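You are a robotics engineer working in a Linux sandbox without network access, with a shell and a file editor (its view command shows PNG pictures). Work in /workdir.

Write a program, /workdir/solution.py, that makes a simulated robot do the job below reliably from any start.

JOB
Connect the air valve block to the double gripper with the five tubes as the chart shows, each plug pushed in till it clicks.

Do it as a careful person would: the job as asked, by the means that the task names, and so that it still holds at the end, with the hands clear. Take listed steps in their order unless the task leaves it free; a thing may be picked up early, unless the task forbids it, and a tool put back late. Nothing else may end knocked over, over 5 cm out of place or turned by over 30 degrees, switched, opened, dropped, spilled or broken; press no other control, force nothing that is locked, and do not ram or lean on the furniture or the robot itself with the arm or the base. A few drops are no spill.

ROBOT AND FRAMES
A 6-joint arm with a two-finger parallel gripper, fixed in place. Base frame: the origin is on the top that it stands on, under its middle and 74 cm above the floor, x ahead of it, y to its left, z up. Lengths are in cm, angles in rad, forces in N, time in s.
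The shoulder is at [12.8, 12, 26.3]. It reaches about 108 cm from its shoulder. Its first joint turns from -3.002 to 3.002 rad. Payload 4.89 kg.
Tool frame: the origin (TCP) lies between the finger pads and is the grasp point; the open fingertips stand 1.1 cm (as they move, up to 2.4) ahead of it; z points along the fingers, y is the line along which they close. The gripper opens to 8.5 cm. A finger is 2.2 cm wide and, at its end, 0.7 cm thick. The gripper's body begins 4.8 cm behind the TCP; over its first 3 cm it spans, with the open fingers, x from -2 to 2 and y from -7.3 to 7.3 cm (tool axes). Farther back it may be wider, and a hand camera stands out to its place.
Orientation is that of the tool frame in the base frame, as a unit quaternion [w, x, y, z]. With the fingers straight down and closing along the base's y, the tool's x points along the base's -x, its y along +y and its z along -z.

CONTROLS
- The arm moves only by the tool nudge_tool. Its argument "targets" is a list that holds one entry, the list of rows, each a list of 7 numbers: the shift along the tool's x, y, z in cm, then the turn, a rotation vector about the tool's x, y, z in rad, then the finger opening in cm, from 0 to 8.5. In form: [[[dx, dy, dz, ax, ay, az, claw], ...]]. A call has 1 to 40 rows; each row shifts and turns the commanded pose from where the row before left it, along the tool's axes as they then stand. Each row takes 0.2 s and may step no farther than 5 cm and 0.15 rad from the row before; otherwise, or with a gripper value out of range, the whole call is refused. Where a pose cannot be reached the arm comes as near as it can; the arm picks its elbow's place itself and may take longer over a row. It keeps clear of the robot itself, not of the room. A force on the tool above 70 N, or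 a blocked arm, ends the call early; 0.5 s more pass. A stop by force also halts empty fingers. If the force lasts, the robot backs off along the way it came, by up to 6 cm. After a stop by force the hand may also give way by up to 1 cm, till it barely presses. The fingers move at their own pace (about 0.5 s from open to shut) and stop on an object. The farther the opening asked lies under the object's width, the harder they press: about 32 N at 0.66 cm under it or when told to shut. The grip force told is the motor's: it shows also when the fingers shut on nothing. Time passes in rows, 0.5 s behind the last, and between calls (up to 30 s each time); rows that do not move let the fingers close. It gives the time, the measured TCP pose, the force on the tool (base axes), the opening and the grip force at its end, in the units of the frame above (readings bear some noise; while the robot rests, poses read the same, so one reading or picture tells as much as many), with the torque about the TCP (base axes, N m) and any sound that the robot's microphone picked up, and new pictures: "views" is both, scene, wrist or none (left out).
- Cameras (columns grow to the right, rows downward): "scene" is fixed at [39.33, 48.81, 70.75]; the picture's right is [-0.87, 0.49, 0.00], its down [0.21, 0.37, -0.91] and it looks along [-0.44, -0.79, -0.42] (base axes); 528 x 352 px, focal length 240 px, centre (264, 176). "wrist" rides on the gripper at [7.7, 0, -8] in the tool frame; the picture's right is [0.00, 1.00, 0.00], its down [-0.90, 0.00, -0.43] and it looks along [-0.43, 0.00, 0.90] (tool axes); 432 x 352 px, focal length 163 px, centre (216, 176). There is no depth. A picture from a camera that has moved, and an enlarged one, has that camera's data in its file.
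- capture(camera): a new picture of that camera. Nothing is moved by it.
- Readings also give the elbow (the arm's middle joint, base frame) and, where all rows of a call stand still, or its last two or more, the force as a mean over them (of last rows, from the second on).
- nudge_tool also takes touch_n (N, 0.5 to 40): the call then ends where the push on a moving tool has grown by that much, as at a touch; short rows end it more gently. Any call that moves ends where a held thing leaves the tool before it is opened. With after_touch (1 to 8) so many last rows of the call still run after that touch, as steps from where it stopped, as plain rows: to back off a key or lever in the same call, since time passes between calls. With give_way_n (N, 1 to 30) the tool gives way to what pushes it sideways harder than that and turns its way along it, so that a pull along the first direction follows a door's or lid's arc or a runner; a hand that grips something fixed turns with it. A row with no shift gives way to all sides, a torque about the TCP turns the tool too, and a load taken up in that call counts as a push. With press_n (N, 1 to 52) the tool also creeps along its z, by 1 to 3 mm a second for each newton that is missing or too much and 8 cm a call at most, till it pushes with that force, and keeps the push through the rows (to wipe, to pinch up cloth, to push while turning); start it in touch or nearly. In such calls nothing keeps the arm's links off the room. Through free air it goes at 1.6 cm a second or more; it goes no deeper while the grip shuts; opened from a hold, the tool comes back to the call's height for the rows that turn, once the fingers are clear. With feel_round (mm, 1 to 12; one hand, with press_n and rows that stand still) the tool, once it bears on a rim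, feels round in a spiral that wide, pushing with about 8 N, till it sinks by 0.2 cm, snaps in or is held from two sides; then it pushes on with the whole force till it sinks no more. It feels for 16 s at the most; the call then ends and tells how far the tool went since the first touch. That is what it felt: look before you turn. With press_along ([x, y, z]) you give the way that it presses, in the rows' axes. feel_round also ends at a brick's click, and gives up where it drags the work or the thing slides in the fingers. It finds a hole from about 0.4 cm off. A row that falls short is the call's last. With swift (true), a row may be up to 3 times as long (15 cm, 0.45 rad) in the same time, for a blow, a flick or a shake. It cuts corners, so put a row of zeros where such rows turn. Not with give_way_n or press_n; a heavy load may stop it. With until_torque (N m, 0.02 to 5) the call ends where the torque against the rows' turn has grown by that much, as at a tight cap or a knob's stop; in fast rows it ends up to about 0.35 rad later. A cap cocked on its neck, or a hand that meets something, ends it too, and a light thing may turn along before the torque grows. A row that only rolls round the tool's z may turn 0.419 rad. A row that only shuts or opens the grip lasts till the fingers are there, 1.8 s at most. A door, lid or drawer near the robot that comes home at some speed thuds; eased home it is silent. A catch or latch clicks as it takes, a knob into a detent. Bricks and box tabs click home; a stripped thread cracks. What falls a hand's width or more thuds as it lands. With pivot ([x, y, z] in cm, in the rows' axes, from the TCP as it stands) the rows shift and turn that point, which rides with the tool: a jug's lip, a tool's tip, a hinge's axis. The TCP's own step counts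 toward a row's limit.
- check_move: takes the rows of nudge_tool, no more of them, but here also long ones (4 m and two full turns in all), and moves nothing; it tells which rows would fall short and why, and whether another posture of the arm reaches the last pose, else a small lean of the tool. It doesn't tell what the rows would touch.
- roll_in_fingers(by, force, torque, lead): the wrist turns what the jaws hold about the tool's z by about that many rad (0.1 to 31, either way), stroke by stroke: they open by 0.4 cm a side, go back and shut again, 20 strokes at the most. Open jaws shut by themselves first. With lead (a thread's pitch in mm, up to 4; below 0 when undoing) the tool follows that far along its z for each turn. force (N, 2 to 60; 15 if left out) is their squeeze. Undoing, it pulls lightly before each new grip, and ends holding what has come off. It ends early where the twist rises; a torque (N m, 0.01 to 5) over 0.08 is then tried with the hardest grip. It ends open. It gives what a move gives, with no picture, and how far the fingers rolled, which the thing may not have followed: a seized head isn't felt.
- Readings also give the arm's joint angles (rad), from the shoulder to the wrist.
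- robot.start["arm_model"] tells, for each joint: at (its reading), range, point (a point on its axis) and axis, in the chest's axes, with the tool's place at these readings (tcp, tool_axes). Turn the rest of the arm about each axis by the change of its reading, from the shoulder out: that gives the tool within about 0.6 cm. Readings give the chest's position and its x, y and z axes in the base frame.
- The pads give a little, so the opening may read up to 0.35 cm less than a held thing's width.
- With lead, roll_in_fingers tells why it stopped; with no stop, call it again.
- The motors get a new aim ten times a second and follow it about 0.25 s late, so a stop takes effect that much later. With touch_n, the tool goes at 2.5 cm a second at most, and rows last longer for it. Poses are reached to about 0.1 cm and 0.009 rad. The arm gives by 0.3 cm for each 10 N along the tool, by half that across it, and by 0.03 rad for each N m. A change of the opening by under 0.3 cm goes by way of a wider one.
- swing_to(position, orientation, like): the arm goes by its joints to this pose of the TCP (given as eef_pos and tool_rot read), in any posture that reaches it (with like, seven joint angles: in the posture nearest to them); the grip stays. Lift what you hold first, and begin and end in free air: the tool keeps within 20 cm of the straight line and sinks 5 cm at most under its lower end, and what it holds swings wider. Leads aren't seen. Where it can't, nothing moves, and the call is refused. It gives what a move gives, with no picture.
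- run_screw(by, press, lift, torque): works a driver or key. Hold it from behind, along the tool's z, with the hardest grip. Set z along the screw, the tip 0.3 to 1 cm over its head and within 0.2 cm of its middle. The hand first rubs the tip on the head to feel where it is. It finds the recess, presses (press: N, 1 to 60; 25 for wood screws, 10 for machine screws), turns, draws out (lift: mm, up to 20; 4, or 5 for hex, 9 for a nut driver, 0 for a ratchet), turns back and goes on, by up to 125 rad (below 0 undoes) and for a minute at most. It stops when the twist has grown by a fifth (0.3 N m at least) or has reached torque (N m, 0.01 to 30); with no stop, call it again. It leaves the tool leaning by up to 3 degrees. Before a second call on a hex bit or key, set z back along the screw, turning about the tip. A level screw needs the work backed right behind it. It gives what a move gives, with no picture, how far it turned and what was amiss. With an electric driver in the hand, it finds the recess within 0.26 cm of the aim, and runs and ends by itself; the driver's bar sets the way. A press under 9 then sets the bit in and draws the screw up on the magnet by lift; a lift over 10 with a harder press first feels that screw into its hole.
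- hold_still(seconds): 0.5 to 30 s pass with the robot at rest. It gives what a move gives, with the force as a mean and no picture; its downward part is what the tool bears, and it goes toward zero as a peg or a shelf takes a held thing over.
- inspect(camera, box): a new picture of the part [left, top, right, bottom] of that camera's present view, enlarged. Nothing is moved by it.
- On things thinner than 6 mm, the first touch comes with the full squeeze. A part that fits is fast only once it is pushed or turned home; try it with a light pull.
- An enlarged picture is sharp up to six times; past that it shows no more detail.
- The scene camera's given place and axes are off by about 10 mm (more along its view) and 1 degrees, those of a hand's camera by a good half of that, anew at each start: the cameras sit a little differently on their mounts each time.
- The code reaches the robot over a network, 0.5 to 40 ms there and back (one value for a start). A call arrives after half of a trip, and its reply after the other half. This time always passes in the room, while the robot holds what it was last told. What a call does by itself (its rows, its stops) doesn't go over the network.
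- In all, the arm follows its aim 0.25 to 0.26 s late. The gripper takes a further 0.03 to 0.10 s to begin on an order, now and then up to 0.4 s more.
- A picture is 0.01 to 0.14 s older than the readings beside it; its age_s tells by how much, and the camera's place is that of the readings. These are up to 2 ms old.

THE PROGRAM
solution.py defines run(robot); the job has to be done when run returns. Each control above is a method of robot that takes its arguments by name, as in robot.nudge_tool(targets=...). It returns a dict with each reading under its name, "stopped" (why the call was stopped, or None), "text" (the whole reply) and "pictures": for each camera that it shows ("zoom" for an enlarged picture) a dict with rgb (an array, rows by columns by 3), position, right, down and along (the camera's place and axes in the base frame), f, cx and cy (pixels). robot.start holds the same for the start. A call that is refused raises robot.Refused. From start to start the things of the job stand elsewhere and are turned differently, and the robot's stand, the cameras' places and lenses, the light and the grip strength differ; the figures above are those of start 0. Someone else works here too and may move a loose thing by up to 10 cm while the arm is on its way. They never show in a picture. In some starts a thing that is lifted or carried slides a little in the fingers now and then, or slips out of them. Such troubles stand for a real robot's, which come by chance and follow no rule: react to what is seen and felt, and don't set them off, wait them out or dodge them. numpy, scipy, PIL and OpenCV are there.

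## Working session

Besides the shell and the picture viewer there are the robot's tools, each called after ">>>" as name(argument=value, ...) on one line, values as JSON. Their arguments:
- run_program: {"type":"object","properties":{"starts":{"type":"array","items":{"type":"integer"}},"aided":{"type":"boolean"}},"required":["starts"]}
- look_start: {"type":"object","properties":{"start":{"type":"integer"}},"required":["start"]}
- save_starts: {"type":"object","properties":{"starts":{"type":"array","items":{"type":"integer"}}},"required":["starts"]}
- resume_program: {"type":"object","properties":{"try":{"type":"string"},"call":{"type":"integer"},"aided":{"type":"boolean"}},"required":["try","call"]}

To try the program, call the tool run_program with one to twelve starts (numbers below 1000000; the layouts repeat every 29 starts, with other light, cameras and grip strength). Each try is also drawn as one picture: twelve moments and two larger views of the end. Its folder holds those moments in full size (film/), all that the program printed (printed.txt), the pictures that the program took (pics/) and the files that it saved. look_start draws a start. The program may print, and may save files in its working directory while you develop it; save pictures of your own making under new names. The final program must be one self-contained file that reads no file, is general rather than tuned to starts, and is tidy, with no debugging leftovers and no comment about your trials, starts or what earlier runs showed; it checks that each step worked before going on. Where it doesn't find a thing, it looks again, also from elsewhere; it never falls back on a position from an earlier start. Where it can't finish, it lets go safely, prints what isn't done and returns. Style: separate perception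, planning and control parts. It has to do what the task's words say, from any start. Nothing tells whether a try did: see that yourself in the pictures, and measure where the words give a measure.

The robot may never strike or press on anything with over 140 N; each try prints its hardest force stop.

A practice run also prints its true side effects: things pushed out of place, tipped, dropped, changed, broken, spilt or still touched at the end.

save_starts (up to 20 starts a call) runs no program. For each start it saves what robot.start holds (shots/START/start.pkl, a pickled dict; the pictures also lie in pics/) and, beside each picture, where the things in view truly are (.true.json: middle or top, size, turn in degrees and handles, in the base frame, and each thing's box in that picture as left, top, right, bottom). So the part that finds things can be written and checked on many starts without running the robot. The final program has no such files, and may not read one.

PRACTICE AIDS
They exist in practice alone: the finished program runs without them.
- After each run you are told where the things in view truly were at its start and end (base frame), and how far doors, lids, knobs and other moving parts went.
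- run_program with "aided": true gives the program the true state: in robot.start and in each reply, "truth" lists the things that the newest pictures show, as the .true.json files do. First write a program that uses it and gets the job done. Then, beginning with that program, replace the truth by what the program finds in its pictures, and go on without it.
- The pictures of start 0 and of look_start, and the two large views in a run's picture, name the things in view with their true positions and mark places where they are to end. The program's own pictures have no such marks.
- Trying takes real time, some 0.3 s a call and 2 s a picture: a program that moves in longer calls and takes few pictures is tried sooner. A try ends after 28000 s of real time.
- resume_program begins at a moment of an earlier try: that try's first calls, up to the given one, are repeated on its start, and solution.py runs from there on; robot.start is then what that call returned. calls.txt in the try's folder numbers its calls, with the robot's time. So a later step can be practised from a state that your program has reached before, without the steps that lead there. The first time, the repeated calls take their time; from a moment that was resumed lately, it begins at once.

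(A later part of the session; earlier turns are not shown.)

```bash
cd /workdir; cat src/e_plan.py
```

```text
@dataclass(eq=False)
class End:
    """One end of a tube, and the port that it belongs in."""
    colour: str
    block: Block
    port: np.ndarray
    name: str
    other: "End" = field(default=None, repr=False)
    plug: Plug = None
    seated: bool = False
    misses: int = 0     # failed tries since the plug was last moved
    turns: int = 0      # all tries
    pinched: list = field(default_factory=list)     # where the tube has been pinched
    failed: list = field(default_factory=list)      # grips that have failed since the plug was last moved

    @property
    def anchor(self):
        return self.other.port if self.other.seated else None


@dataclass(frozen=True)
class Grip:
    """A way to take a lying plug by its body."""
    side: int       # 1: the camera is over the stem, -1: over the tube
    rake: float     # how far the fingers point forward
    roll: float     # how far the hand is tilted about the plug's axis
    depth: float    # how far the fingertips reach past the plug's axis
    front: float    # how far the fingers reach past the middle of the body, the way that they point
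    opening: float

    def held(self, colour):
        """The plug in the tool frame."""
        sine, cosine = np.sin(self.rake), np.cos(self.rake)
        forward, down = np.array([self.side * cosine, 0, sine]), np.array([-self.side * sine, 0, cosine])
        ahead = np.copysign(FINGER_HALF * cosine - self.front, self.rake) + tip_reach(0) * sine
        below = FINGER_HALF * abs(sine) + tip_reach(0) * cosine - self.depth
        return Plug(colour, ahead * forward + below * down, forward)

    def pose(self, plug):
        yaw = bearing(plug.axis) + (np.pi if self.side > 0 else 0.0)
        return pose_placing(self.held(plug.colour).centre, plug.centre, yaw, self.side * self.rake, self.roll)

    def hindrance(self, ahead, aside, tall):
        """How many of these points round the plug, of these heights, the fingers would meet."""
        ahead, rake = np.copysign(1, self.rake) * ahead, abs(self.rake)
        corner = self.front - 2 * FINGER_HALF * np.cos(rake)
        rise = np.maximum((ahead - corner) * np.tan(rake), (corner - ahead) / np.tan(rake + 0.1))
        sag = self.side * aside * np.tan(self.roll)
        underside = BODY_RADIUS - self.depth + np.maximum(rise - 0.05, 0) - sag
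        reach = (self.opening / 2 + FINGER_THICK) * np.cos(self.roll) + 0.03 + (sag > 0) * tall * abs(np.tan(self.roll))
        brushed = 0.2 * (self.opening < 2)      # round things give way to a finger that only grazes them
        return np.sum((ahead < self.front + 0.1) & (np.abs(aside) < reach - brushed) & (underside < tall))


def make_grips(styles, tilts, front, openings):
    """Grips for each side and rake, with each size of roll, either way, and its depth."""
    return [Grip(side, rake, roll, depth, front, opening) for size, depth in tilts for roll in sorted({size, -size})
            for opening in openings for side, rake in styles]


def both_sides(*rakes):
    return [(side, rake) for rake in rakes for side in (-1, 1)]


DOCKING_GRIPS = make_grips([(-1, 0.25), (1, 0.62), (1, 0.72), (-1, 0.45)], [(0, 0.55), (0.1, 0.4)], BODY_HALF - 0.3, (2.6, 2.0))
MOVING_GRIPS = (make_grips(both_sides(0, 0.25, -0.25, 0.5, -0.5), [(0, 0.55), (0.1, 0.42)], 1.35, (2.6, 2.0, 1.7))
                + make_grips(both_sides(0, 0.2, -0.2), [(0.2, 0.33), (0, 0.24), (0.3, 0.26), (0.4, 0.16), (0.5, 0.07)], 1.35, (2.0, 1.7)))


def drawn_back(pose, distance):
    """A grasping pose drawn back from the table, the way that its fingers are tilted."""
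    return shifted(pose, distance * (np.cos(pose[5]) * UP - np.sin(pose[5]) * heading(pose[3] + np.pi / 2)))


def level_pose(held, place, direction, like):
    """The pose, with a yaw near that of 'like', that holds a plug level with its middle at a place."""
    side = np.sign(held.axis[0])
    yaw = like[..., 3] + wrap(bearing(direction) + (np.pi if side > 0 else 0.0) - like[..., 3])
    return pose_placing(held.centre, place, yaw, side * np.arctan2(held.axis[2], abs(held.axis[0])))


def docking_pose(held, end, gap, like):
    """The pose that holds a plug square to its port, with its tip a gap in front of it."""
    return level_pose(held, end.port + (gap + STEM_TIP) * end.block.out, -end.block.out, like)


class Planner:
    """Chooses what to do next, where to take hold, and where to lay things down."""

    def __init__(self, cell, work, ends):
        self.cell, self.work, self.ends = cell, work, ends

    def along(self, point):
        return self.work.local(point)[..., 1]

    def assign(self, survey):
        """Gives each unseated end its plug: the left plug of a tube goes to the left port."""
        for end in self.ends:
            end.plug = None
        for colour in COLOURS:
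            ends = sorted((end for end in self.ends if end.colour == colour and not end.seated), key=lambda end: self.along(end.port))
            plugs = [plug for plug in survey.plugs(colour) if not self.is_seated(plug, survey)][:len(ends)]
            if len(plugs) == 1:
                ends = [min(ends, key=lambda end: np.linalg.norm(end.port - plugs[0].centre))]
            for end, plug in zip(ends, sorted(plugs, key=lambda plug: self.along(plug.centre))):
                end.plug = plug

    def is_seated(self, plug, survey):
        """Whether what looks like a lying plug is one that sits in its port."""
        sight = unit(survey.eyes[survey.cells(plug.centre)] - plug.centre)
        return any(np.linalg.norm(np.cross(end.port + 1.5 * end.block.out - plug.centre, sight)) < 1.8
                   for end in self.ends if end.seated and (end.colour == plug.colour or plug.colour == "black"))

    def overhang(self, end, points):
        """How likely it is that this end's tube, once plugged in, arches over each of the points."""
        out = self.work.local(points)[..., 0]
        inward = (self.along(points) - self.along(end.port)) * np.sign(self.along(end.other.port) - self.along(end.port))
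        arch = (inward > -3.5) & (inward < 3.5 + 0.25 * out)
        bow = (inward > 0) & (np.abs(self.along(points)) < 22) & (out > 14)
        return np.maximum(arch, 0.4 * bow)

    def next_step(self, survey, end):
        """Whether to 'connect' an end, to 'move' its plug first, or to 'drag' it clear by its tube."""
        if end.plug and end.misses < 2 and self.grasp(survey, end, DOCKING_GRIPS):
            return "connect"
        if end.plug and end.misses % 4 < 3 and self.grasp(survey, end, MOVING_GRIPS):
            return "move"
        return "drag"

    def crowds(self, survey, end, other):
        """Whether an end's tube lies close to another end's plug, not far from its own."""
        near = np.linalg.norm(survey.places([end.colour]) - other.plug.centre, axis=1) < 2.8
        return end.colour != other.colour and near.sum() > 0.3 * survey.scale ** 2 and np.linalg.norm(end.plug.centre - other.plug.centre) < 22

    def may_fall(self, survey, end):
        """Whether an end's tube is loose at both ends and reaches the table's edge."""
        points = survey.tube(end.colour)[0]
        at_edge = (self.work.local(points)[:, 0] > 15) & (survey.inland[survey.cells(points)] < 1.0)
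        return not end.other.seated and at_edge.sum() >= 3

    def choose(self, survey):
        """The next end to work on, and the step to take.

        Plugs that lie in front of the ports come first, since the connected tubes will arch over them."""
        steps = {end: self.next_step(survey, end) for end in self.ends if not end.seated}
        lying = [end for end in steps if end.plug]
        stuck = [end for end in lying if steps[end] == "drag"]
        all_tied = all(end.other.seated for end in steps)
        options = []
        for end, step in steps.items():
            cost = 3.0 * end.misses + 0.7 * end.turns
            if end.plug is None:
                options.append((cost + 25, end, step))
                continue
            offside = abs(self.along(end.plug.centre))
            in_the_way = end.turns < 2 and any(self.crowds(survey, end, other) for other in stuck)
            urgent = offside < 28 or in_the_way
            cost += 0.02 * offside + 10 * (not urgent)
            if step == "connect":
                covers = sum(self.overhang(end, other.plug.centre) for other in lying if other is not end)
                closes_early = end.other.seated and not all_tied
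                options.append((cost + 1 + 6 * covers + 1.5 * closes_early - 12 * self.may_fall(survey, end), end, step))
                if in_the_way or (urgent and end.turns == 0):
                    options.append((cost + (2.8 if in_the_way else 6), end, "move"))
            else:
                options.append((cost + 2 * (not urgent) + 3.5 * (step == "drag"), end, step))
        return min(options, key=lambda option: option[0])[1:]

    def tube_top(self, colour, points):
        """How high a tube's top lies at these points: it rises towards its plugs."""
        nearest = np.full(len(points), np.inf)
        for end in self.ends:
            if end.plug and end.colour == colour:
                nearest = np.minimum(nearest, np.linalg.norm(points - end.plug.centre, axis=1))
        return np.interp(nearest, (3, 14), (BODY_RADIUS + TUBE_RADIUS, 2.4 * TUBE_RADIUS))

    def obstacles(self, survey, end):
        """What lies round an end's plug: how far ahead and aside, and how tall.  None if it is covered."""
        plug, parts = end.plug, []
        for colour in COLOURS:
            if colour != end.colour:
                places = survey.places([colour])
                ahead, aside = ((places - plug.centre) @ np.array([plug.axis, plug.across]).T).T
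                if np.sum((np.abs(ahead) < 1.0) & (np.abs(aside) < 0.4)) > 0.12 * survey.scale ** 2:
                    return None
                beside = np.abs(aside) > (0.95 if colour == "black" else 0.75)
                parts.append((ahead[beside], aside[beside], self.tube_top(colour, places[beside])))
        for other in self.ends:
            if other.plug and other is not end:
                ahead, aside = ((other.plug.footprint() - plug.centre) @ np.array([plug.axis, plug.across]).T).T
                parts.append((ahead, aside, np.full(len(ahead), 2 * BODY_RADIUS)))
        obstacles = np.concatenate(parts, axis=1)
        return obstacles[:, np.hypot(*obstacles[:2]) < 6]

    def grasp(self, survey, end, grips):
        """The first of these grips that is free for an end's plug, with its pose; None if there is none."""
        obstacles = self.obstacles(survey, end)
        if obstacles is None:
            return None
        for grip in grips:
            if (grip.side, grip.rake, grip.roll) not in end.failed and grip.hindrance(*obstacles) <= 0.06 * survey.scale ** 2:
                pose = self.cell.kinematics.unwind(grip.pose(end.plug))
                poses = [drawn_back(pose, distance) for distance in (0, 2, 4.5, 7)]
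                if grips is DOCKING_GRIPS:
                    poses += [docking_pose(grip.held(end.colour), end, gap, pose) for gap in (-1.4, 4)]
                if self.cell.margin(poses, grip.opening).min() > 0.15:
                    return grip, pose
        return None

    def lying_cost(self, survey, end, centres, axes):
        """How badly an end's plug would lie at each of these places; 100 or more where it must not lie."""
        clearance = survey.clearance([colour for colour in COLOURS if colour != end.colour])
        room = np.min([clearance[survey.cells(centres + ahead * axes)] + spare
                       for ahead, spare in ((-1.3, 0), (0, 0), (1, 0), (2.6, 1))], axis=0)
        cost = 2 * np.maximum(3.0 - room, 0) ** 2 + 100 * (survey.inland[survey.cells(centres)] < 3.5)
        cost += 0.6 * np.maximum(np.abs(self.work.local(centres)[:, 0] - 12) - 4.5, 0)
        cost += 2 * np.max([self.overhang(other, centres) for other in self.ends if other is not end], axis=0)
        trail = centres[:, None] - np.arange(3, 14, 2)[:, None] * axes[:, None]
        for other in self.ends:
            if other.plug and other.colour != end.colour:
                cost += 0.8 * np.maximum(3.0 - np.linalg.norm(trail - other.plug.centre, axis=2).min(1), 0) ** 2
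        if end.other.seated:
            cost += 100 * (np.linalg.norm(centres - end.anchor - 6 * self.work.out, axis=1) > TUBE_LENGTH - 7)
        elif end.other.plug:
            cost += 0.3 * np.maximum(np.linalg.norm(centres - end.other.plug.centre, axis=1) - TUBE_LENGTH - 7, 0)
        return cost

    def laying_pose(self, survey, end, held, pose):
        """Where to lay down the plug that the hand holds at this pose, so that it can be taken to its port."""
        outward = np.sign(self.along(end.port) - self.along(end.other.port))
        out, along, turn = combinations(np.arange(4, 20, 0.75), np.arange(-12, 44, 1.5), (0, 0.45, 0.9))
        centres = self.work.point(out, outward * along, BODY_RADIUS)
        axes = heading(self.work.angle + outward * (np.pi / 2 + turn))
        way = np.linalg.norm((centres - held.in_base(pose).centre)[:, :2], axis=1)
        cost = self.lying_cost(survey, end, centres, axes) + 0.08 * way + 0.5 * turn + 5 * (way < 2) + 0.25 * np.maximum(26 - along, 0)
        best = np.argsort(cost)[:600]
        places = Plug(end.colour, centres[best], axes[best])
        usable = np.zeros(len(best), bool)
        for grip in DOCKING_GRIPS[:2]:
            poses = self.cell.kinematics.unwind(grip.pose(places))
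            docks = docking_pose(grip.held(end.colour), end, 4, poses)
            usable |= np.minimum(self.cell.margin(poses, grip.opening), self.cell.margin(docks, grip.opening)) > 1.0
        goals = level_pose(held, places.centre, places.axis, pose)
        free = np.minimum(self.cell.margin(goals, 2.6), self.cell.margin(shifted(goals, 4 * UP), 2.6)) > 0.5
        cost = cost[best] + 20 * ~usable + 100 * ~free
        if cost.min() >= 100:
            raise Failure(f"there is no place to lay the plug for {end.name}")
        return goals[cost.argmin()]

    def pinch(self, survey, end):
        """A pose that pinches the tube near an end, and the way from there to that end."""
        points, bearings = survey.tube(end.colour)
        far_end = end.other.plug.centre if end.other.plug else end.other.port
        if len(points) < 10:
            raise Failure(f"the {end.colour} tube is not seen")
        from_far_end = np.linalg.norm(points - far_end, axis=1)
        tail = end.plug.centre if end.plug else points[np.argsort(from_far_end)[-3]]
        length = np.linalg.norm(points - tail, axis=1)
        lying = (from_far_end > 18) | (length < 10) | (not end.other.seated)
        n, skew, flip, lean = combinations(np.flatnonzero(lying & (length > 3.5) & (length < 48)),
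                                           (0, 0.3, -0.3, 0.6, -0.6), (0, np.pi), (0, 0.15, -0.15, 0.3, -0.3, 0.45, -0.45))
        yaw = bearings[n] + skew + flip
        clearance = survey.clearance([colour for colour in COLOURS if colour != end.colour])
        room = np.min([clearance[survey.cells(points[n] + ahead * heading(yaw) + aside * heading(yaw + np.pi / 2))]
                       for ahead in (-0.8, 0, 0.8) for aside in np.linspace(-1.4, 1.4, 7)], axis=0)
        cost = 0.15 * length[n] + 2 * (length[n] > STIFF_LENGTH) + 2 * np.abs(skew) + 3 * np.abs(lean) + 8 * np.maximum(0.6 - room, 0)
        cost += 3 * np.any([np.linalg.norm(points[n] - tried, axis=1) < 2 for tried in [tail, *end.pinched]], axis=0)
        corner = np.column_stack([-np.clip(4 * lean, -0.7, 0.7), 0 * lean, np.full(len(n), tip_reach(0))])
        lowest = 0.07 + (FINGER_HALF - np.abs(corner[:, 0])) * np.abs(np.sin(lean))
        poses = self.cell.kinematics.unwind(pose_placing(corner, points[n] + np.outer(lowest - TUBE_RADIUS, UP), yaw, lean))
        room = np.min([self.cell.margin(shifted(poses, height * UP), PINCH_OPENING) for height in (0, 4)], axis=0)
        cost += 2 * np.maximum(0.8 - room, 0) + 100 * (room < 0.05)
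        if not np.any(cost < 100):
            raise Failure(f"the {end.colour} tube cannot be reached")
        best = cost.argmin()
        return poses[best], points[n[best]], (tail - points[n[best]]) * [1, 1, 0]

    def drag_goal(self, survey, end, pose, point, lever):
        """Where to lay a pinched tube, so that the plug at the end of the lever comes to lie clear."""
        length = np.linalg.norm(lever)
        if end.plug and length <= STIFF_LENGTH:
            axis = heading(pose[3]) * np.sign(heading(pose[3]) @ lever)
            held = Plug(end.colour, point + length * axis + (BODY_RADIUS - TUBE_RADIUS) * UP, axis).in_tool(pose)
            return self.laying_pose(survey, end, held, pose)

        # From farther off, the plug is towed straight towards the fingers.
        places = self.work.point(*combinations(np.arange(6, 15.5, 1.0), self.along(point) + np.arange(-21, 22, 1.5)), TUBE_RADIUS)
        back = point + lever - places
        apart = np.linalg.norm(back, axis=1)
        axes = back / apart[:, None]
        plugs = places + length * axes
        cost = 0.3 * self.lying_cost(survey, end, plugs, axes) + np.maximum(7 - self.work.local(plugs)[:, 0], 0)
        cost += 0.1 * np.linalg.norm(places - point, axis=1) + 2 * np.maximum(length + (6 if end.plug else 12) - apart, 0)
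        turn = np.clip(wrap(bearing(axes) - bearing(lever)), -0.4, 0.4)
        goals = pose_placing((point - pose[:3]) @ tool_axes(pose), places + 0.3 * UP, pose[3] + turn, pose[4])
        cost += 100 * (np.minimum(self.cell.margin(goals, PINCH_OPENING), self.cell.margin(shifted(goals, 6 * UP), PINCH_OPENING)) < 0.5)
        if end.other.seated:
            cost += 100 * (np.linalg.norm(places - end.anchor, axis=1) > TUBE_LENGTH - length - 2)
        if cost.min() >= 100:
            raise Failure(f"there is no way to draw the {end.colour} tube clear")
        return goals[cost.argmin()]
```

```bash
cd /workdir; cat src/f_arm.py
```

```text
# ----------------------------------------------------------------------------- control

class Arm:
    """Moves the hand through poses and keeps track of the commanded and the measured one."""

    def __init__(self, robot, cell):
        self.robot, self.cell = robot, cell
        self.opening = WIDE_OPEN
        self.mount = np.zeros(6)
        self.read(robot.start)
        self.commanded = self.pose.copy()

    def read(self, reply):
        self.reply = reply
        w, x, y, z = reply["tool_rot"]
        self.axes = Rotation.from_quat([x, y, z, w]).as_matrix()
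        self.pose = self.cell.kinematics.unwind(pose_of(reply["eef_pos"], self.axes))
        self.position = self.pose[:3]
        self.force = np.array(reply.get("mean force", reply["force"]), float)
        self.width = reply["grip_width"]

    def heard(self, *sounds):
        return any(line.startswith("heard") and sound in line for line in self.reply["text"].splitlines() for sound in sounds)

    def move(self, *stops, opening=None, step=3.0, turn=0.13, rest=0, **options):
        """Goes through the poses on straight lines.  True if the move was made in full."""
        self.opening = self.opening if opening is None else float(opening)
        stops = [self.commanded, *stops]
        path = np.concatenate([[stops[0]]] + [interpolate(a, b, step, turn) for a, b in zip(stops, stops[1:])])
        path = np.concatenate([path] + [path[-1:]] * rest)
        for first in range(0, len(path) - 1, 40):
            part = path[first:first + 41]
            axes = tool_axes(part)
            shifts = np.einsum("nji,nj->ni", axes[:-1], np.diff(part[:, :3], axis=0))
            turns = Rotation.from_matrix(axes[:-1].transpose(0, 2, 1) @ axes[1:]).as_rotvec()
            rows = np.column_stack([shifts, turns, np.full(len(shifts), self.opening)])
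            self.read(self.robot.nudge_tool(targets=[rows.tolist()], **options))
            if self.reply["stopped"] or "out of reach" in self.reply["text"]:
                self.commanded = self.pose.copy()
                return False
            self.commanded = part[-1].copy()
        if np.linalg.norm(self.position - self.commanded[:3]) > 0.7 + 0.03 * np.linalg.norm(self.force):
            self.commanded = self.pose.copy()
            return False
        return True

    def shift(self, offset, **options):
        return self.move(shifted(self.commanded, offset), **options)

    def settle(self, goal, tolerance=0.06):
        """Corrects the commanded pose till the fingertips are where this pose has them."""
        tips = np.array([0, 0, tip_reach(0)])
        for _ in range(3):
            error = goal[:3] + tool_axes(goal) @ tips - self.position - self.axes @ tips
            if np.linalg.norm(error) < tolerance:
                break
            self.move(shifted(self.commanded, error), rest=1)

    def grip(self, opening):
        self.move(self.commanded, opening=opening)

    def travel(self, goal, opening=None, **options):
        """Goes to a pose by a free route.  False, with no move, if there is none."""
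        route = self.cell.route(self.commanded, goal, max(self.width, opening or 0))
        if route is None:
            return False
        if not self.move(*route, opening=opening, rest=1, **options):
            raise Failure("a move was cut short: " + str(self.reply["stopped"] or "out of reach"))
        return True

    def go(self, goal, opening=None, **options):
        if not self.travel(goal, opening, **options):
            raise Failure("there is no free way for the arm")

    def aim(self, eye, target, **options):
        """Brings the camera to 'eye', looking at a target.  False if that cannot be done."""
        return any(self.travel(pose, WIDE_OPEN) for pose in self.cell.view_poses(eye, target, **options))

    def lower(self, goal, force=7.0):
        """Comes down gently to a pose.  Returns how far above it the hand has met something."""
        self.move(goal, step=0.4, rest=1, touch_n=force)
        return self.position[2] - goal[2]

    def feel_for_hole(self, direction, width):
        """Presses lightly along a direction of the tool and feels round in a spiral of this width."""
        self.read(self.robot.nudge_tool(targets=[[[0, 0, 0, 0, 0, 0, self.opening]] * 3], press_n=9,
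                                        press_along=direction.tolist(), feel_round=10 * width))
        self.commanded = self.pose.copy()

    def camera(self):
        """The wrist camera as it stands now, without a picture."""
        first = self.robot.start["pictures"]["wrist"]
        w, x, y, z = self.robot.start["tool_rot"]
        turn = self.axes @ Rotation.from_quat([x, y, z, w]).as_matrix().T
        now = {name: turn @ first[name] for name in ("right", "down", "along")}
        return View({**first, **now, "position": self.position + self.axes @ self.cell.eye_in_tool}, self.mount)

    def look(self, points, most=6.0):
        """A picture of the wrist camera, enlarged as far as these points allow."""
        camera = self.camera()
        pixels = np.clip(camera.pixel(np.reshape(points, (-1, 3))), 0, camera.size)
        low, high = pixels.min(0), pixels.max(0)
        size = camera.size * min(1.0, max(((high - low) / camera.size).max(), 1 / most))
        corner = np.clip((low + high - size) / 2, 0, camera.size - size)
        return self.enlarge("wrist", (*corner, *np.minimum(np.ceil(corner + size), camera.size)))

    def enlarge(self, camera, box):
        picture = self.robot.inspect(camera=camera, box=[int(edge) for edge in box])["pictures"]["zoom"]
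        return View(picture, self.mount) if camera == "wrist" else View(picture, on_hand=False)

    def tiles(self, camera, rows):
        """Enlarged, overlapping pictures of the left and right half of these rows (0: upper, 1: lower) of a camera's view."""
        size = np.array(self.robot.start["pictures"][camera]["rgb"].shape[1::-1])
        corners = 0.45 * np.array(list(itertools.product((0, 1), rows)))
        return [self.enlarge(camera, (*corner * size, *(corner + 0.55) * size)) for corner in corners]
```

```bash
cd /workdir; cat src/g_job.py
```

```text
def frame_between(left, right):
    return Frame((left.origin + right.origin) / 2, bearing(right.origin - left.origin) - np.pi / 2)


class Scout:
    """Takes the camera to where it can see what is asked for."""

    def __init__(self, arm):
        self.arm, self.cell = arm, arm.cell
        self.work = None
        self.stations = [-32, 0, 32]

    def look_from_above(self, frame, out, along, height, reach):
        """A view of the table round a place, this far in 'out' and 'along'; None if the camera cannot get there."""
        target = frame.point(out, along, 0)
        for offset, turn in itertools.product(((0, 0), (5, 0), (5, -8 * np.sign(along))), (np.pi, np.pi / 2, -np.pi / 2)):
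            if self.arm.aim(frame.point(out + offset[0], along + offset[1], height), target, facing=frame.angle + turn):
                return self.arm.look(frame.point(*combinations(out + np.array([-1, 1]) * reach[0], along + np.array([-1, 1]) * reach[1]), 0))
        return None

    def wide_views(self):
        """Yields views of the surroundings: the scene camera's, then more and more of the hand's as it turns on the spot."""
        arm, views = self.arm, []
        yield arm.tiles("scene", (0, 1))
        above = shifted(arm.commanded * [1, 1, 1, 1, 0, 0], max(44 - arm.position[2], 0) * UP)
        for turn in np.pi / 3 * np.array([0, 1, 2, -1, -2, 3]):
            if arm.travel(self.cell.kinematics.unwind(above + [0, 0, 0, turn, 0, 0])):
                views += arm.tiles("wrist", (0,))
                yield views

    def find_tubes(self):
        """Finds the tubes and looks at them from above.  Returns a guess of the work's frame."""
        base = self.cell.kinematics.base
        self.cell.set_unexplored()
        for views in self.wide_views():
            guess = frame_from_tubes(Survey(views, self.cell.stand, (-110, 110), (-110, 110), [], scale=5, gain=2.0), base)
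            if guess:
                views = filter(None, [self.look_from_above(guess, 11, along, 48, (22, 28)) for along in (18, -18)])
                guess = frame_from_tubes(Survey(views, guess, (-25, 45), (-60, 60), [], scale=6, gain=1.5), base)
            if guess:
                return guess
        raise Failure("the tubes are not found")

    def find_blocks(self, guess):
        """The two blocks from left to right, roughly placed."""
        self.cell.set_guess(guess)
        blocks = []
        for along, out, height in (-15, 27, 25), (15, 27, 25), (0, 30, 28), (-28, 24, 27), (28, 24, 27), (-12, 22, 28), (12, 22, 28):
            if self.arm.aim(guess.point(out, 0.7 * along, height), guess.point(0, along, PORT_HEIGHT), sides=(-1, 1)):
                view = self.arm.look(guess.point(0, [along - 19, along + 19], PORT_HEIGHT))
                for block in map(block_at, rows_of_ports(view, guess)):
                    if all(np.linalg.norm(block.origin - known.origin) > 1.5 * BLOCK_HALF for known in blocks):
                        blocks.append(block)
            if len(blocks) == 2:
                return sorted(blocks, key=lambda block: block.origin @ guess.along)
        raise Failure("the two blocks are not found")

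    def measure_blocks(self, blocks):
        """Measures the blocks and the camera's mount from several sides.  Returns the valve block, then the gripper's."""
        self.cell.set_blocks(frame_between(*blocks), blocks, [VALVES + DOUBLE_GRIPPER] * 2)
        pictures = []
        for offset in (0, 0, 0), (2, -3, 2), (3, 3, -1):
            for n, side, eye in (0, 1, (14, 7, 19)), (1, 1, (13, -8, 17)), (1, -1, (17, 4, 19)), (0, -1, (12, -3, 15)):
                block = blocks[n]
                if self.arm.aim(block.point(*np.add(eye, offset)), block.point(0, 0, PORT_HEIGHT), sides=(side,)):
                    pictures.append(self.arm.look(block.point(0, *combinations((-11.5, 11.5), (2, 9)))).picture)
            fitted, mount, errors = adjust(pictures, blocks)
            ink = [lettering([View(picture, mount) for picture in pictures], block) for block in fitted]
            if sum(len(misfit) >= 8 and misfit.max() < 0.07 for misfit in errors) >= 4 and min(ink) < 0.1 < max(ink) - 0.05:
                self.arm.mount, self.work = mount, frame_between(*fitted)
                return fitted if ink[0] < ink[1] else fitted[::-1]
        raise Failure("the ports cannot be measured")

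    def read_chart(self):
        """The colours of the valve block's ports and of the gripper's ports, once two views agree on them."""
        readings = []
        for eye, target in (-15, -18), (-8, -18), (-22, -18), (10, 15), (0, 15), (-25, -40), (-15, -40):
            if self.arm.aim(self.work.point(14, eye, 34), self.work.point(-25, target, 13)):
                view = self.arm.look(self.work.point(-25, *combinations((target - 28, target + 28), (-5, 27))))
                reading = read_chart(view, self.work)
                if reading and reading in readings:
                    return reading
                readings.append(reading)
        raise Failure("the chart cannot be read")

    def explore(self):
        """Finds the blocks and reads the chart.  Returns the tubes' ends."""
        valves, gripper = self.measure_blocks(self.find_blocks(self.find_tubes()))
        self.cell.set_blocks(self.work, [valves, gripper], [VALVES, DOUBLE_GRIPPER])
        valve_colours, gripper_colours = self.read_chart()
        ends = []
        for colour in COLOURS:
            first, second = valve_colours.index(colour), gripper_colours.index(colour)
            pair = (End(colour, valves, valves.ports()[first], f"port {first + 1} of the valve block"),
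                    End(colour, gripper, gripper.ports()[second], f"port {second + 1} of the gripper"))
            pair[0].other, pair[1].other = pair[1], pair[0]
            ends += pair
        return ends

    def survey(self):
        """Maps the table in front of the blocks, beginning on the side where the hand is."""
        self.stations.sort(reverse=bool(self.work.local(self.arm.position)[1] > 0))
        views = [self.look_from_above(self.work, 11, along, 32, (15, 19)) for along in self.stations]
        return Survey(filter(None, views), self.work, (-6, 27), (-54, 54), self.cell.hiding)

    def look_closely(self, end):
        """Measures an end's plug from nearby.  Returns a map of what lies round it."""
        out, along, _ = self.work.local(end.plug.centre)
        view = self.look_from_above(self.work, out, along, 20, (6, 7))
        if view is None:
            raise Failure(f"the {end.colour} plug cannot be looked at")
        survey = Survey([view], self.work, (out - 7, out + 7), (along - 7, along + 7), self.cell.hiding, scale=14)
        plugs = survey.plugs(end.colour)
        if not plugs:
            raise Failure(f"the {end.colour} plug is not where it was seen")
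        plug = min(plugs, key=lambda plug: np.linalg.norm(plug.centre - end.plug.centre))
        end.plug, support = fit_plug(view, plug, [0.35 * plug.axis, 0.3 * plug.across], [0.2 * plug.across])
        if support < 0.3:
            raise Failure(f"the {end.colour} plug is not clearly seen")
        return survey


class Fitter:
    """Takes plugs and tubes in hand, lays them down and pushes plugs home."""

    def __init__(self, arm, scout, planner):
        self.arm, self.cell, self.scout, self.planner = arm, arm.cell, scout, planner
        self.taken_at = None

    def holds_plug(self):
        return self.arm.opening == 0 and abs(self.arm.width - 2 * BODY_RADIUS) < 0.3

    def let_go(self, opening=2.4, height=5.0):
        """Opens the fingers a little and draws them out, back along their length and then up."""
        arm = self.arm
        self.cell.set_load()
        arm.grip(opening)
        back = shifted(arm.commanded, -2.5 * arm.axes[:, 2])
        arm.move(back, drawn_back(back, height), step=1.5)

    def close_on(self, pose, opening):
        """Comes down on a thing that lies on the table and shuts the fingers."""
        arm, above = self.arm, 1.8
        arm.go(drawn_back(pose, 7), opening)
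        if arm.lower(drawn_back(pose, above)) < 0.5:
            arm.settle(drawn_back(pose, above))
            free = arm.force[2]
            if arm.lower(drawn_back(arm.commanded, -above)) < 0.6 and arm.force[2] - free < 2.5:
                arm.settle(pose)
            if arm.position[2] - pose[2] < 0.22:
                arm.grip(0)
                self.taken_at = pose
                return
        arm.move(drawn_back(arm.commanded, 6), step=1.5)
        raise Failure("the fingers have met something on the way down")

    def take(self, end, *kinds):
        """Takes an end's plug with a grip of the first kind that is free.  Returns the grip and the plug in the tool frame."""
        around = self.scout.look_closely(end)
        choice = next(filter(None, (self.planner.grasp(around, end, grips) for grips in kinds)), None)
        if choice is None:
            raise Failure(f"the {end.colour} plug does not lie free")
        grip, pose = choice
        end.failed.append((grip.side, grip.rake, grip.roll))
        self.close_on(pose, grip.opening)
        if not self.holds_plug():
            self.let_go(grip.opening)
            raise Failure(f"the fingers have not shut on the {end.colour} plug")
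        held = grip.held(end.colour)
        self.cell.set_load(held, end.anchor, TUBE_LENGTH + 3)
        return grip, held

    def carry(self, goal, height):
        """Lifts what the fingers hold to a height, then takes it to a pose."""
        arm, options = self.arm, {"touch_n": 14} if self.cell.is_leashed() else {}
        rise = height + tip_reach(0) - arm.commanded[2]
        if rise > 0 and not arm.move(drawn_back(arm.commanded, rise), rest=1, **options):
            raise Failure("lifting was cut short: " + str(arm.reply["stopped"]))
        arm.go(goal, **options)

    def put_down(self, goal):
        """Lays what the fingers hold on the table at a pose, and lets go."""
        self.cell.set_load()
        self.arm.lower(shifted(goal, 0.1 * UP), 5)
        self.let_go()

    def recover(self):
        """Empties the hand after a failed step: what it still holds goes back to where it was taken."""
        arm = self.arm
        self.cell.set_load()
        if arm.opening == 0 and arm.width > 0.1:
            with contextlib.suppress(Failure):
                arm.go(drawn_back(self.taken_at, 4), touch_n=14)
                self.put_down(self.taken_at)
        if arm.opening == 0:
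            self.let_go()

    def lay_aside(self, end, held, survey):
        goal = self.planner.laying_pose(survey, end, held, self.arm.commanded)
        self.carry(shifted(goal, 6 * UP), 6)
        self.put_down(goal)
        end.failed.clear()

    def move(self, end, survey):
        """Lays an end's plug where it can be taken to its port."""
        self.lay_aside(end, self.take(end, MOVING_GRIPS)[1], survey)

    def drag(self, end, survey):
        """Draws a plug that cannot be taken into the open, by its tube."""
        pose, point, lever = self.planner.pinch(survey, end)
        end.pinched.append(point)
        goal = self.planner.drag_goal(survey, end, pose, point, lever)
        self.close_on(pose, PINCH_OPENING)
        self.cell.set_load(None, end.anchor, TUBE_LENGTH + 3 - np.linalg.norm(lever))
        if not 0.1 < self.arm.width < 1.0:
            self.let_go(PINCH_OPENING)
            raise Failure(f"the fingers have not shut on the {end.colour} tube")
        self.carry(shifted(goal, 5 * UP), 5)
        self.put_down(goal)
        end.failed.clear()

    def connect(self, end, survey):
        """Takes an end's plug to its port and pushes it home; if it does not lie well for that, lays it anew."""
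        arm = self.arm
        grip, held = self.take(end, DOCKING_GRIPS, MOVING_GRIPS)
        if grip not in DOCKING_GRIPS:
            return self.lay_aside(end, held, survey)
        self.carry(shifted(docking_pose(held, end, 3, arm.commanded), 4 * UP), 8)
        self.cell.set_load()
        if not self.push_home(end, held):
            arm.move(docking_pose(held, end, 3, arm.commanded), step=0.5, touch_n=25)
            if not self.holds_plug():
                raise Failure(f"the {end.colour} plug has left the fingers")
            if self.gap(end, held) > -0.5:
                self.lay_aside(end, held, survey)
                raise Failure(f"the plug has not clicked into {end.name}")
        end.seated = True
        self.let_go(2.5)

    def gap(self, end, held):
        """How far the tip of the held plug is in front of its port."""
        return (held.in_base(self.arm.pose).tip - end.port) @ end.block.out

    def push_home(self, end, held):
        """Pushes the held plug into its port.  True once it has clicked and stands a light pull."""
        arm, out = self.arm, end.block.out
        ready = docking_pose(held, end, 0.7, arm.commanded)
        if not arm.move(docking_pose(held, end, 2.5, arm.commanded), ready, step=0.8, rest=2, touch_n=8):
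            return False
        arm.settle(ready, 0.04)
        slack = arm.force @ out
        arm.shift(-1.5 * out, step=0.15, rest=2, touch_n=12)
        if self.gap(end, held) > -0.45:
            arm.feel_for_hole(held.axis, 0.6)
        clicked = arm.heard("snap", "click")
        while not clicked and self.holds_plug() and arm.force @ out - slack < 28 and self.gap(end, held) > -2.6:
            arm.shift(-0.25 * out, rest=2)
            clicked = arm.heard("snap", "click")
        return clicked and self.stands_pull(end, held, slack)

    def stands_pull(self, end, held, slack):
        """Pulls lightly at a plug in its port, then eases off.  True if it has stayed."""
        arm, out, seated = self.arm, end.block.out, self.gap(end, held)
        while self.gap(end, held) < seated + 0.6:
            pull = slack - arm.force @ out
            if pull > 6.5:
                arm.shift(-pull / ARM_STIFFNESS * out, rest=1)
                return True
            arm.shift(max(8 - pull, 3) / ARM_STIFFNESS * out, rest=3)
        return False


class Job:
    """Works through the ends, one step after each survey of the table."""

    MOST_STEPS = 45

    def __init__(self, robot):
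        self.arm = Arm(robot, Workcell(robot.start))
        self.scout = Scout(self.arm)
        self.ends = []

    def work(self):
        self.ends = self.scout.explore()
        planner = Planner(self.arm.cell, self.scout.work, self.ends)
        fitter = Fitter(self.arm, self.scout, planner)
        for _ in range(self.MOST_STEPS):
            survey = self.scout.survey()
            if all(end.seated for end in self.ends):
                return
            planner.assign(survey)
            end, step = planner.choose(survey)
            end.turns += 1
            try:
                getattr(fitter, step)(end, survey)
                end.misses = 0
            except Failure as failure:
                print(f"Trying again: {failure}.")
                end.misses += 1
                fitter.recover()


def run(robot):
    job = Job(robot)
    try:
        job.work()
    except Failure as failure:
        print(f"Stopped: {failure}.")
```

```bash
cd /workdir; cat src/b1_view.py src/b2_survey.py
```

```text
# ----------------------------------------------------------------------------- perception

class View:
    """A picture with its camera.  'mount' corrects the stated place and turn of the camera."""

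    def __init__(self, picture, mount=None, on_hand=True):
        self.picture, self.on_hand = picture, on_hand
        self.rgb = picture["rgb"]
        self.focal, self.centre = picture["f"], np.array([picture["cx"], picture["cy"]])
        self.size = np.array(self.rgb.shape[1::-1])
        self.eye = np.array(picture["position"], float)
        self.axes = np.column_stack([picture["right"], picture["down"], picture["along"]])
        if mount is not None:
            self.eye = self.eye + self.axes @ mount[:3]
            self.axes = self.axes @ Rotation.from_rotvec(mount[3:]).as_matrix()

    def pixel(self, points):
        local = (points - self.eye) @ self.axes
        return local[..., :2] / np.maximum(local[..., 2:], 1e-3) * self.focal + self.centre

    def sees(self, points, margin=1.0):
        pixel = self.pixel(points)
        return ((pixel > margin) & (pixel < self.size - margin)).all(-1)

    def ray(self, pixel):
        flat = (np.asarray(pixel, float) - self.centre) / self.focal
        return np.concatenate([flat, np.ones_like(flat[..., :1])], -1) @ self.axes.T

    def on_level(self, pixel, height):
        """Where the pixels' rays meet a level plane; very far away for rays that miss it."""
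        ray = self.ray(pixel)
        return self.eye + ray * ((height - self.eye[2]) / np.minimum(ray[..., 2:], -1e-3))

    def read(self, pixels, image=None):
        """The picture, or an image of its size, at a two-dimensional array of pixels."""
        pixels = np.clip(pixels - 0.5, -5, 5000).astype(np.float32)
        image = self.rgb.astype(np.float32) if image is None else image
        return cv2.remap(image, pixels[..., 0], pixels[..., 1], cv2.INTER_LINEAR, borderMode=cv2.BORDER_REPLICATE)

    def sample(self, points, image=None):
        return self.read(self.pixel(points), image)

    def unhidden(self, boxes):
        """An image that is 1 where neither the fingers nor one of these boxes are in the way."""
        image = np.ones(self.rgb.shape[:2], np.float32)
        if self.on_hand:
            image[max(0, int(self.centre[1] + 0.08 * self.focal)):] = 0
        for frame, low, high in boxes:
            corners = frame.point(*np.array(list(itertools.product(*zip(low, high)))).T)
            cv2.fillConvexPoly(image, cv2.convexHull(np.clip(self.pixel(corners), -9000, 9000).astype(np.int32)), 0)
        return image


def log_colour(rgb):
    return np.log(np.maximum(rgb, 0).astype(np.float32) + 8)


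def blueness(logs):
    return logs[..., 2] - logs[..., 0]


def peaks(score, threshold, spacing):
    """Rows and columns of the local maxima above a threshold, best first."""
    found = np.argwhere((score > threshold) & (score == ndimage.maximum_filter(score, spacing)))
    return found[np.argsort(-score[tuple(found.T)])]


def ring_score(rgb, scale, stretch=1.0, shear=0.0):
    """How much each place of a straightened picture looks like a port: a blue ring round a dark hole."""
    logs = log_colour(rgb)
    blue, bright = blueness(logs), logs.mean(2)
    half = int(1.6 * scale * max(stretch, 1 + abs(shear)))
    rows, columns = np.mgrid[-half:half + 1, -half:half + 1] / scale
    rows = rows / stretch
    columns = columns + shear * rows
    radius, quarter = np.hypot(rows, columns), np.round(np.arctan2(rows, columns) / (np.pi / 2)) % 4

    def band(image, inner, outer, part=True):
        kernel = ((radius >= inner) & (radius < outer) & part).astype(np.float32)
        return cv2.filter2D(image, -1, kernel / kernel.sum())

    ring = np.min([band(blue, 0.8, 1.05, quarter == side) for side in range(4)], axis=0)
    ring -= np.maximum(band(blue, 1.25, 1.55), band(blue, 0.35, 0.6))
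    hole = np.min([band(bright, 0.42, 0.68, quarter % 2 == side) for side in range(2)], axis=0) - band(bright, 0, 0.26)
    return np.minimum(ring / 0.1, hole / 0.2)


def find_rings(view, frame):
    """Places of port rings in a view from the front, near a guessed frame."""
    scale = 8
    out, along = np.meshgrid(np.arange(-18, 18, 1 / scale), np.arange(-48, 48, 1 / scale), indexing="ij")
    grid = frame.point(out, along, PORT_HEIGHT)
    rgb = view.sample(grid)
    score = np.max([ring_score(rgb, scale, stretch, shear)
                    for stretch in (0.7, 1.0, 1.4) for shear in (-0.4, 0.0, 0.4)], axis=0)
    score[~view.sees(grid, 6)] = 0
    found = tuple(peaks(score, 0.6, 15)[:20].T)
    return grid[found]


def rows_of_ports(view, frame):
    """Rows of five evenly spaced rings in a view from the front, each from left to right."""
    rings, rows = find_rings(view, frame), []
    for first, last in itertools.permutations(rings, 2):
        row = first + np.outer(np.linspace(0, 1, 5), last - first)
        spaced = abs(np.linalg.norm(last - first) / (4 * PORT_PITCH) - 1) < 0.18
        if spaced and np.cross(last - first, UP) @ (view.eye - first) > 0:
            apart = np.linalg.norm(row[:, None] - rings, axis=2)
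            if apart.min(1).max() < 0.5 and all(np.linalg.norm(row[2] - other[2]) > BLOCK_HALF for other in rows):
                rows.append(rings[apart.argmin(1)])
    return rows


def block_at(row):
    return Block(row.mean(0) * [1, 1, 0], bearing(np.cross(row[-1] - row[0], UP)))


def find_hole(view, block, port, search):
    """The pixel of a port's dark hole, looked for within 'search' of its expected place; None if unseen."""
    scale = 24
    span = np.arange(-(search + 1.6) * scale, (search + 1.6) * scale + 1) / scale
    grid = port + span[None, :, None] * block.along + span[:, None, None] * UP
    if not view.sees(port, 12):
        return None
    rgb = view.sample(grid)
    bright = log_colour(rgb).mean(2)
    score = ring_score(rgb, scale) * (np.hypot(*np.meshgrid(span, span)) < search)
    row, column = np.unravel_index(score.argmax(), score.shape)
    if score[row, column] < 1.0:
        return None
    middle = np.array([row, column], float)
    index = np.indices(score.shape).transpose(1, 2, 0)
    for _ in range(3):
        distance = np.linalg.norm(index - middle, axis=2) / scale
        dark, light = np.median(bright[distance < 0.2]), np.median(bright[(distance > 0.45) & (distance < 0.65)])
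        weight = np.clip((light - bright) / max(light - dark, 0.05) * 2 - 0.5, 0, 1) * (distance < 0.55)
        middle = np.tensordot(weight, index, 2) / max(weight.sum(), 1e-6)
    height, side = span[0] + middle / scale
    return view.pixel(port + side * block.along + height * UP)


def adjust(pictures, blocks):
    """Fits the camera's mount and the blocks' places to the holes in all pictures.

    Returns the blocks, the mount, and for each picture how far (cm) its holes lie from the fit."""
    def unpack(x):
        return [Block(np.array([*x[7 + 3 * i:9 + 3 * i], 0.0]), x[9 + 3 * i], x[6]) for i in range(len(blocks))], x[:6]

    def misfits(x):
        fitted, mount = unpack(x)
        ports = np.concatenate([block.ports() for block in fitted])
        for picture, holes in zip(pictures, sightings):
            view = View(picture, mount)
            yield np.ravel([(view.pixel(ports[n]) - pixel) * np.linalg.norm(ports[n] - view.eye) / view.focal
                            for n, pixel in holes.items() if pixel is not None])

    def cost(x, noise):
        return np.r_[np.concatenate(list(misfits(x))) / noise, x[:3] / 1.0, x[3:6] / 0.015, (x[6] - PORT_HEIGHT) / 0.05]

    def rough_sighting(view):
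        return {5 * i + n: pixel for row in rows_of_ports(view, blocks[0]) for i, block in enumerate(blocks)
                if np.linalg.norm(row[2, :2] - block.origin[:2]) < 7 for n, pixel in enumerate(view.pixel(row))}

    def fine_sighting(view, fitted):
        return {5 * i + n: find_hole(view, block, port, 0.6) for i, block in enumerate(fitted)
                for n, port in enumerate(block.ports())}

    x = np.r_[np.zeros(6), PORT_HEIGHT, np.ravel([[*block.origin[:2], block.angle] for block in blocks])]
    sightings = [rough_sighting(View(picture)) for picture in pictures]
    for noise in (0.15, 0.03):
        x = least_squares(cost, x, loss="soft_l1", f_scale=2, args=(noise,)).x
        fitted, mount = unpack(x)
        sightings = [fine_sighting(View(picture, mount), fitted) for picture in pictures]
    x = least_squares(cost, x, loss="soft_l1", f_scale=2, args=(0.012,)).x
    return *unpack(x), [np.abs(errors) for errors in misfits(x)]


# How each colour stands out from the table: log ratios red/green and green/blue, and log brightness.
CONTRASTS = {"red": (0.8, -0.12, -0.16), "green": (-1.2, 0.35, -0.44), "blue": (-1.35, -0.59, -0.3),
             "yellow": (0.12, 0.73, 0.1), "black": (-0.5, -0.2, -0.75)}


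def tints(logs):
    return np.stack([logs[..., 0] - logs[..., 1], logs[..., 1] - logs[..., 2], logs.mean(-1)], -1)


def colour_shares(contrast):
    """For each tube colour, how fully (0 to 1) a contrast against the table shows it."""
    weights = np.array([1.0, 1.4, 0.7], np.float32)
    patterns = np.array([CONTRASTS[colour] for colour in COLOURS], np.float32) * weights
    lengths = np.linalg.norm(patterns, axis=1)
    reach = (contrast * weights) @ (patterns.T / lengths)
    shares = np.clip((reach / lengths - 0.3) / 0.35, 0, 1) * (reach == reach.max(-1, keepdims=True))
    return {colour: shares[..., n] for n, colour in enumerate(COLOURS)}


@dataclass
class Plug:
    """The middle of a plug's body and the direction of its stem."""
    colour: str
    centre: np.ndarray
    axis: np.ndarray

    @property
    def tip(self):
        return self.centre + STEM_TIP * self.axis

    @property
    def across(self):
        return unit(np.cross(UP, self.axis))

    def footprint(self):
        """Points that cover the plug, seen from above."""
        return np.array([self.centre + ahead * self.axis + side * (BODY_RADIUS if abs(ahead) < BODY_HALF else STEM_RADIUS) * self.across
                         for ahead in np.arange(COLLAR_END, STEM_TIP, 0.15) for side in np.linspace(-1, 1, 7)])

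    def in_tool(self, pose):
        axes = tool_axes(pose)
        return Plug(self.colour, (self.centre - pose[:3]) @ axes, self.axis @ axes)

    def in_base(self, pose):
        axes = tool_axes(pose)
        return Plug(self.colour, pose[:3] + axes @ self.centre, axes @ self.axis)


class Survey:
    """A map of a part of the table, made from views from above: where each colour lies, and what is bare."""

    def __init__(self, views, frame, outs, alongs, hiding, scale=10, level=0.4, gain=1.0):
        self.frame, self.scale, self.corner = frame, scale, np.array([outs[0], alongs[0]])
        self.grid = frame.point(*np.meshgrid(np.arange(*outs, 1 / scale), np.arange(*alongs, 1 / scale), indexing="ij"), level)
        shape = self.grid.shape[:2]
        contrast, warmth = np.zeros((*shape, 3), np.float32), np.zeros(shape)
        self.eyes, nearest = np.zeros((*shape, 3)), np.full(shape, np.inf)
        for view in views:
            shown = view.sees(self.grid) & (view.sample(self.grid, view.unhidden(hiding)) > 0.99)
            if shown.mean() < 0.02:
                continue
            rgb = view.sample(self.grid)
            rgb[~shown] = np.median(rgb[shown], axis=0)
            ground = tints(log_colour(cv2.medianBlur(rgb.astype(np.uint8), 6 * scale + 1)))
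            distance = np.where(shown, np.linalg.norm(self.grid - view.eye, axis=2), np.inf)
            distance += 20 / (1 + ndimage.distance_transform_edt(shown) / scale) ** 2
            better = distance < nearest
            contrast[better] = (tints(log_colour(rgb)) - ground)[better]
            warmth[better] = ground[better][:, 1]
            self.eyes[better], nearest[better] = view.eye, distance[better]
        self.seen = np.isfinite(nearest)
        if not self.seen.any():
            raise Failure("the table is not in view")
        table = self.seen & (warmth > np.percentile(warmth[self.seen], 95) - 0.15)
        self.inland = ndimage.distance_transform_edt(table) / scale
        self.contrast = gain * contrast
        self.shares = colour_shares(self.contrast)

    def cells(self, points):
        """Row and column for each point, kept within the map."""
        index = np.round((self.frame.local(points)[..., :2] - self.corner) * self.scale).astype(int)
        return tuple(np.moveaxis(np.clip(index, 0, np.array(self.seen.shape) - 1), -1, 0))

    def mean_in(self, image, places, angles, low, high, half_width):
        """Means of a map's image over rectangles that reach from 'low' to 'high' ahead of these cells."""
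        ahead, aside = combinations(np.linspace(low, high, 7), np.linspace(-half_width, half_width, 5))
        cosine, sine = np.cos(angles)[:, None] * self.scale, np.sin(angles)[:, None] * self.scale
        rows, columns = places[:, :1] + ahead * cosine - aside * sine, places[:, 1:] + ahead * sine + aside * cosine
        return cv2.remap(image, columns.astype(np.float32), rows.astype(np.float32), cv2.INTER_LINEAR).mean(1)

    def plugs(self, colour):
        """The plugs of a colour that lie on the table, the most distinct first."""
        share, found = self.shares[colour], []
        dark = np.clip(-self.contrast[..., 2] / 0.7, 0, 1)
        metal = np.clip(-self.contrast[..., 1] / 0.15, 0, 1) * np.clip(1.2 - dark, 0, 1)
        steps = np.linspace(-0.6, 0.6, 9) * self.scale
        trials = np.array(list(itertools.product(steps, steps, np.arange(0, 2 * np.pi, np.pi / 18))))
        for peak in peaks(cv2.GaussianBlur(share, None, 0.45 * self.scale), 0.5, 2 * self.scale + 1)[:12]:
            places, angles = peak + trials[:, :2], trials[:, 2]
            parts = [(1.6, share, -1.05, 1.05, 0.5), (-1.5, share, -1.1, 1.7, 1.0), (-0.3, share, 1.6, 2.4, 0.2),
                     (0.3, metal, 1.6, 2.4, 0.2), (0.2, dark, -1.65, -1.4, 0.25), (0.3, share, -3.6, -1.9, 0.25)]
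            score = sum(weight * self.mean_in(image, places, angles, *box) for weight, image, *box in parts)
            best = score.argmax()
            place = self.frame.point(*(self.corner + places[best] / self.scale), self.grid[0, 0, 2])
            eye = self.eyes[tuple(peak)]
            centre = place + (eye - place) * (BODY_RADIUS - place[2]) / (eye[2] - place[2])
            found.append((score[best], Plug(colour, centre, heading(self.frame.angle + angles[best]))))
        found.sort(key=lambda item: -item[0])
        return [plug for n, (score, plug) in enumerate(found)
                if score > 0.85 and all(np.linalg.norm(plug.centre - other.centre) > 1.3 for _, other in found[:n])]

    def places(self, colours, level=0.5):
        """The points of the map that show one of these colours.  Black must be darker than a shadow."""
        return self.grid[self.mask(colours, level)]

    def mask(self, colours, level):
        return np.any([self.shares[colour] > level + 0.35 * (colour == "black") for colour in colours], axis=0)

    def clearance(self, colours):
        """For each cell, how far it is from these colours."""
        return ndimage.distance_transform_edt(~self.mask(colours, 0.2)) / self.scale

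    def tube(self, colour):
        """Points about 1 cm apart on the tube of a colour, and the tube's bearing at each."""
        share = cv2.GaussianBlur(self.shares[colour], None, 0.15 * self.scale)
        slope = np.gradient(share, axis=0) + 1j * np.gradient(share, axis=1)
        grain, strength = (ndimage.gaussian_filter(image, 0.8 * self.scale) for image in (slope ** 2, np.abs(slope) ** 2))
        crest = share > np.maximum(0.85 * ndimage.maximum_filter(share, self.scale // 2 * 2 + 1), 0.5 if colour == "black" else 0.25)
        thin = cv2.GaussianBlur(share, None, 0.5 * self.scale) < 0.45
        cells = np.argwhere(crest & thin & (np.abs(grain) > 0.7 * strength))
        _, group, counts = np.unique(cells // self.scale, axis=0, return_inverse=True, return_counts=True)
        middles = np.column_stack([np.bincount(group.ravel(), index) / counts for index in cells.T])[counts >= self.scale]
        bearings = np.angle(grain[tuple(np.round(middles).astype(int).T)]) / 2 + np.pi / 2 + self.frame.angle
        return self.frame.point(*(self.corner + middles / self.scale).T, TUBE_RADIUS), bearings


def plug_outline(eye):
    """Points on a plug's visible outline and the outline's direction there.

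    All is in the plug's own axes: the stem's direction, the side that faces the eye, and across."""
    points, tangents = [], []
    parts = (COLLAR_END, -BODY_HALF, COLLAR_RADIUS), (-BODY_HALF, BODY_HALF, BODY_RADIUS), (BODY_HALF, STEM_TIP, STEM_RADIUS)
    for low, high, radius in parts:
        towards = radius ** 2 / eye[1]
        for place, side in itertools.product(np.arange(low + 0.1, high - 0.08, 0.1), (-1, 1)):
            points.append((place, towards, side * np.sqrt(radius ** 2 - towards ** 2)))
            tangents.append((1, 0, 0))
    for place, radius in (COLLAR_END, 0.33), (-BODY_HALF, 0.6), (BODY_HALF, 0.6), (STEM_TIP, 0.19):
        half = np.pi if place * (eye[0] - place) > 0 else 0.0
        for angle in half + np.arcsin(np.linspace(-0.9, 0.9, int(radius * 30))):
            points.append((place, radius * np.cos(angle), radius * np.sin(angle)))
            tangents.append((0, -np.sin(angle), np.cos(angle)))
    points, tangents = np.array(points), np.array(tangents)
    rays = points[:, None] + (eye - points[:, None]) * np.linspace(0, 3, 30)[:, None] / np.linalg.norm(eye)
    hidden = np.any([(rays[..., 0] > low + 0.03) & (rays[..., 0] < high - 0.03) & (np.hypot(rays[..., 1], rays[..., 2]) < radius - 0.05)
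                     for low, high, radius in parts], axis=(0, 2))
    return points[~hidden], tangents[~hidden]


def plug_axes(centres, axes, eye):
    """For each plug the rows: the stem's direction, the side that faces the eye, and across."""
    across = np.cross(axes, eye - centres)
    across /= np.linalg.norm(across, axis=-1, keepdims=True)
    return np.stack([axes, np.cross(across, axes), across], -2)


def fit_plug(view, guess, shifts, turns):
    """Fits a plug's outline to the edges in a view.

    The plug may lie off the guess by up to each of the 'shifts', and its axis by up to each of the 'turns'.
    Returns the plug and how well (0 to 1) its outline is borne out."""
    moves = np.array([*shifts, *turns])
    shifting = np.arange(len(moves)) < len(shifts)
    pixels_per_cm = view.focal / np.linalg.norm(guess.centre - view.eye)
    random, elite, best = np.random.default_rng(0), np.zeros((1, len(moves))), guess
    for blur, spread in (0.09, 1.0), (0.06, 0.3), (0.04, 0.15), (0.025, 0.07), (0.025, 0.03):
        gap = max(blur * pixels_per_cm, 1.0)
        image = cv2.GaussianBlur(np.sqrt(view.rgb.astype(np.float32)), None, 0.8 * gap)
        points, tangents = plug_outline(plug_axes(best.centre, best.axis, view.eye) @ (view.eye - best.centre))
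        noise = random.uniform(-spread, spread, (3000 if spread == 1 else 1200, len(moves)))
        trials = np.concatenate([elite, np.clip(elite[random.integers(len(elite), size=len(noise))] + noise, -1, 1)])
        centres = guess.centre + (trials * shifting) @ moves
        axes = guess.axis + (trials * ~shifting) @ moves
        axes /= np.linalg.norm(axes, axis=1, keepdims=True)
        frames = plug_axes(centres, axes, view.eye)
        pixels = view.pixel(centres[:, None] + points @ frames)
        run = view.pixel(centres[:, None] + (points + 0.02 * tangents) @ frames) - pixels
        normals = gap * run[..., ::-1] * (1, -1) / (np.linalg.norm(run, axis=2, keepdims=True) + 1e-9)
        step = np.linalg.norm(view.read(pixels + normals, image) - view.read(pixels - normals, image), axis=2)
        support = (step / (step + 1.5)).mean(1)
        order = np.argsort(0.02 * np.linalg.norm(trials, axis=1) - support)[:25]
        elite, best = trials[order], Plug(guess.colour, centres[order[0]], axes[order[0]])
    return best, support[order[0]]
```

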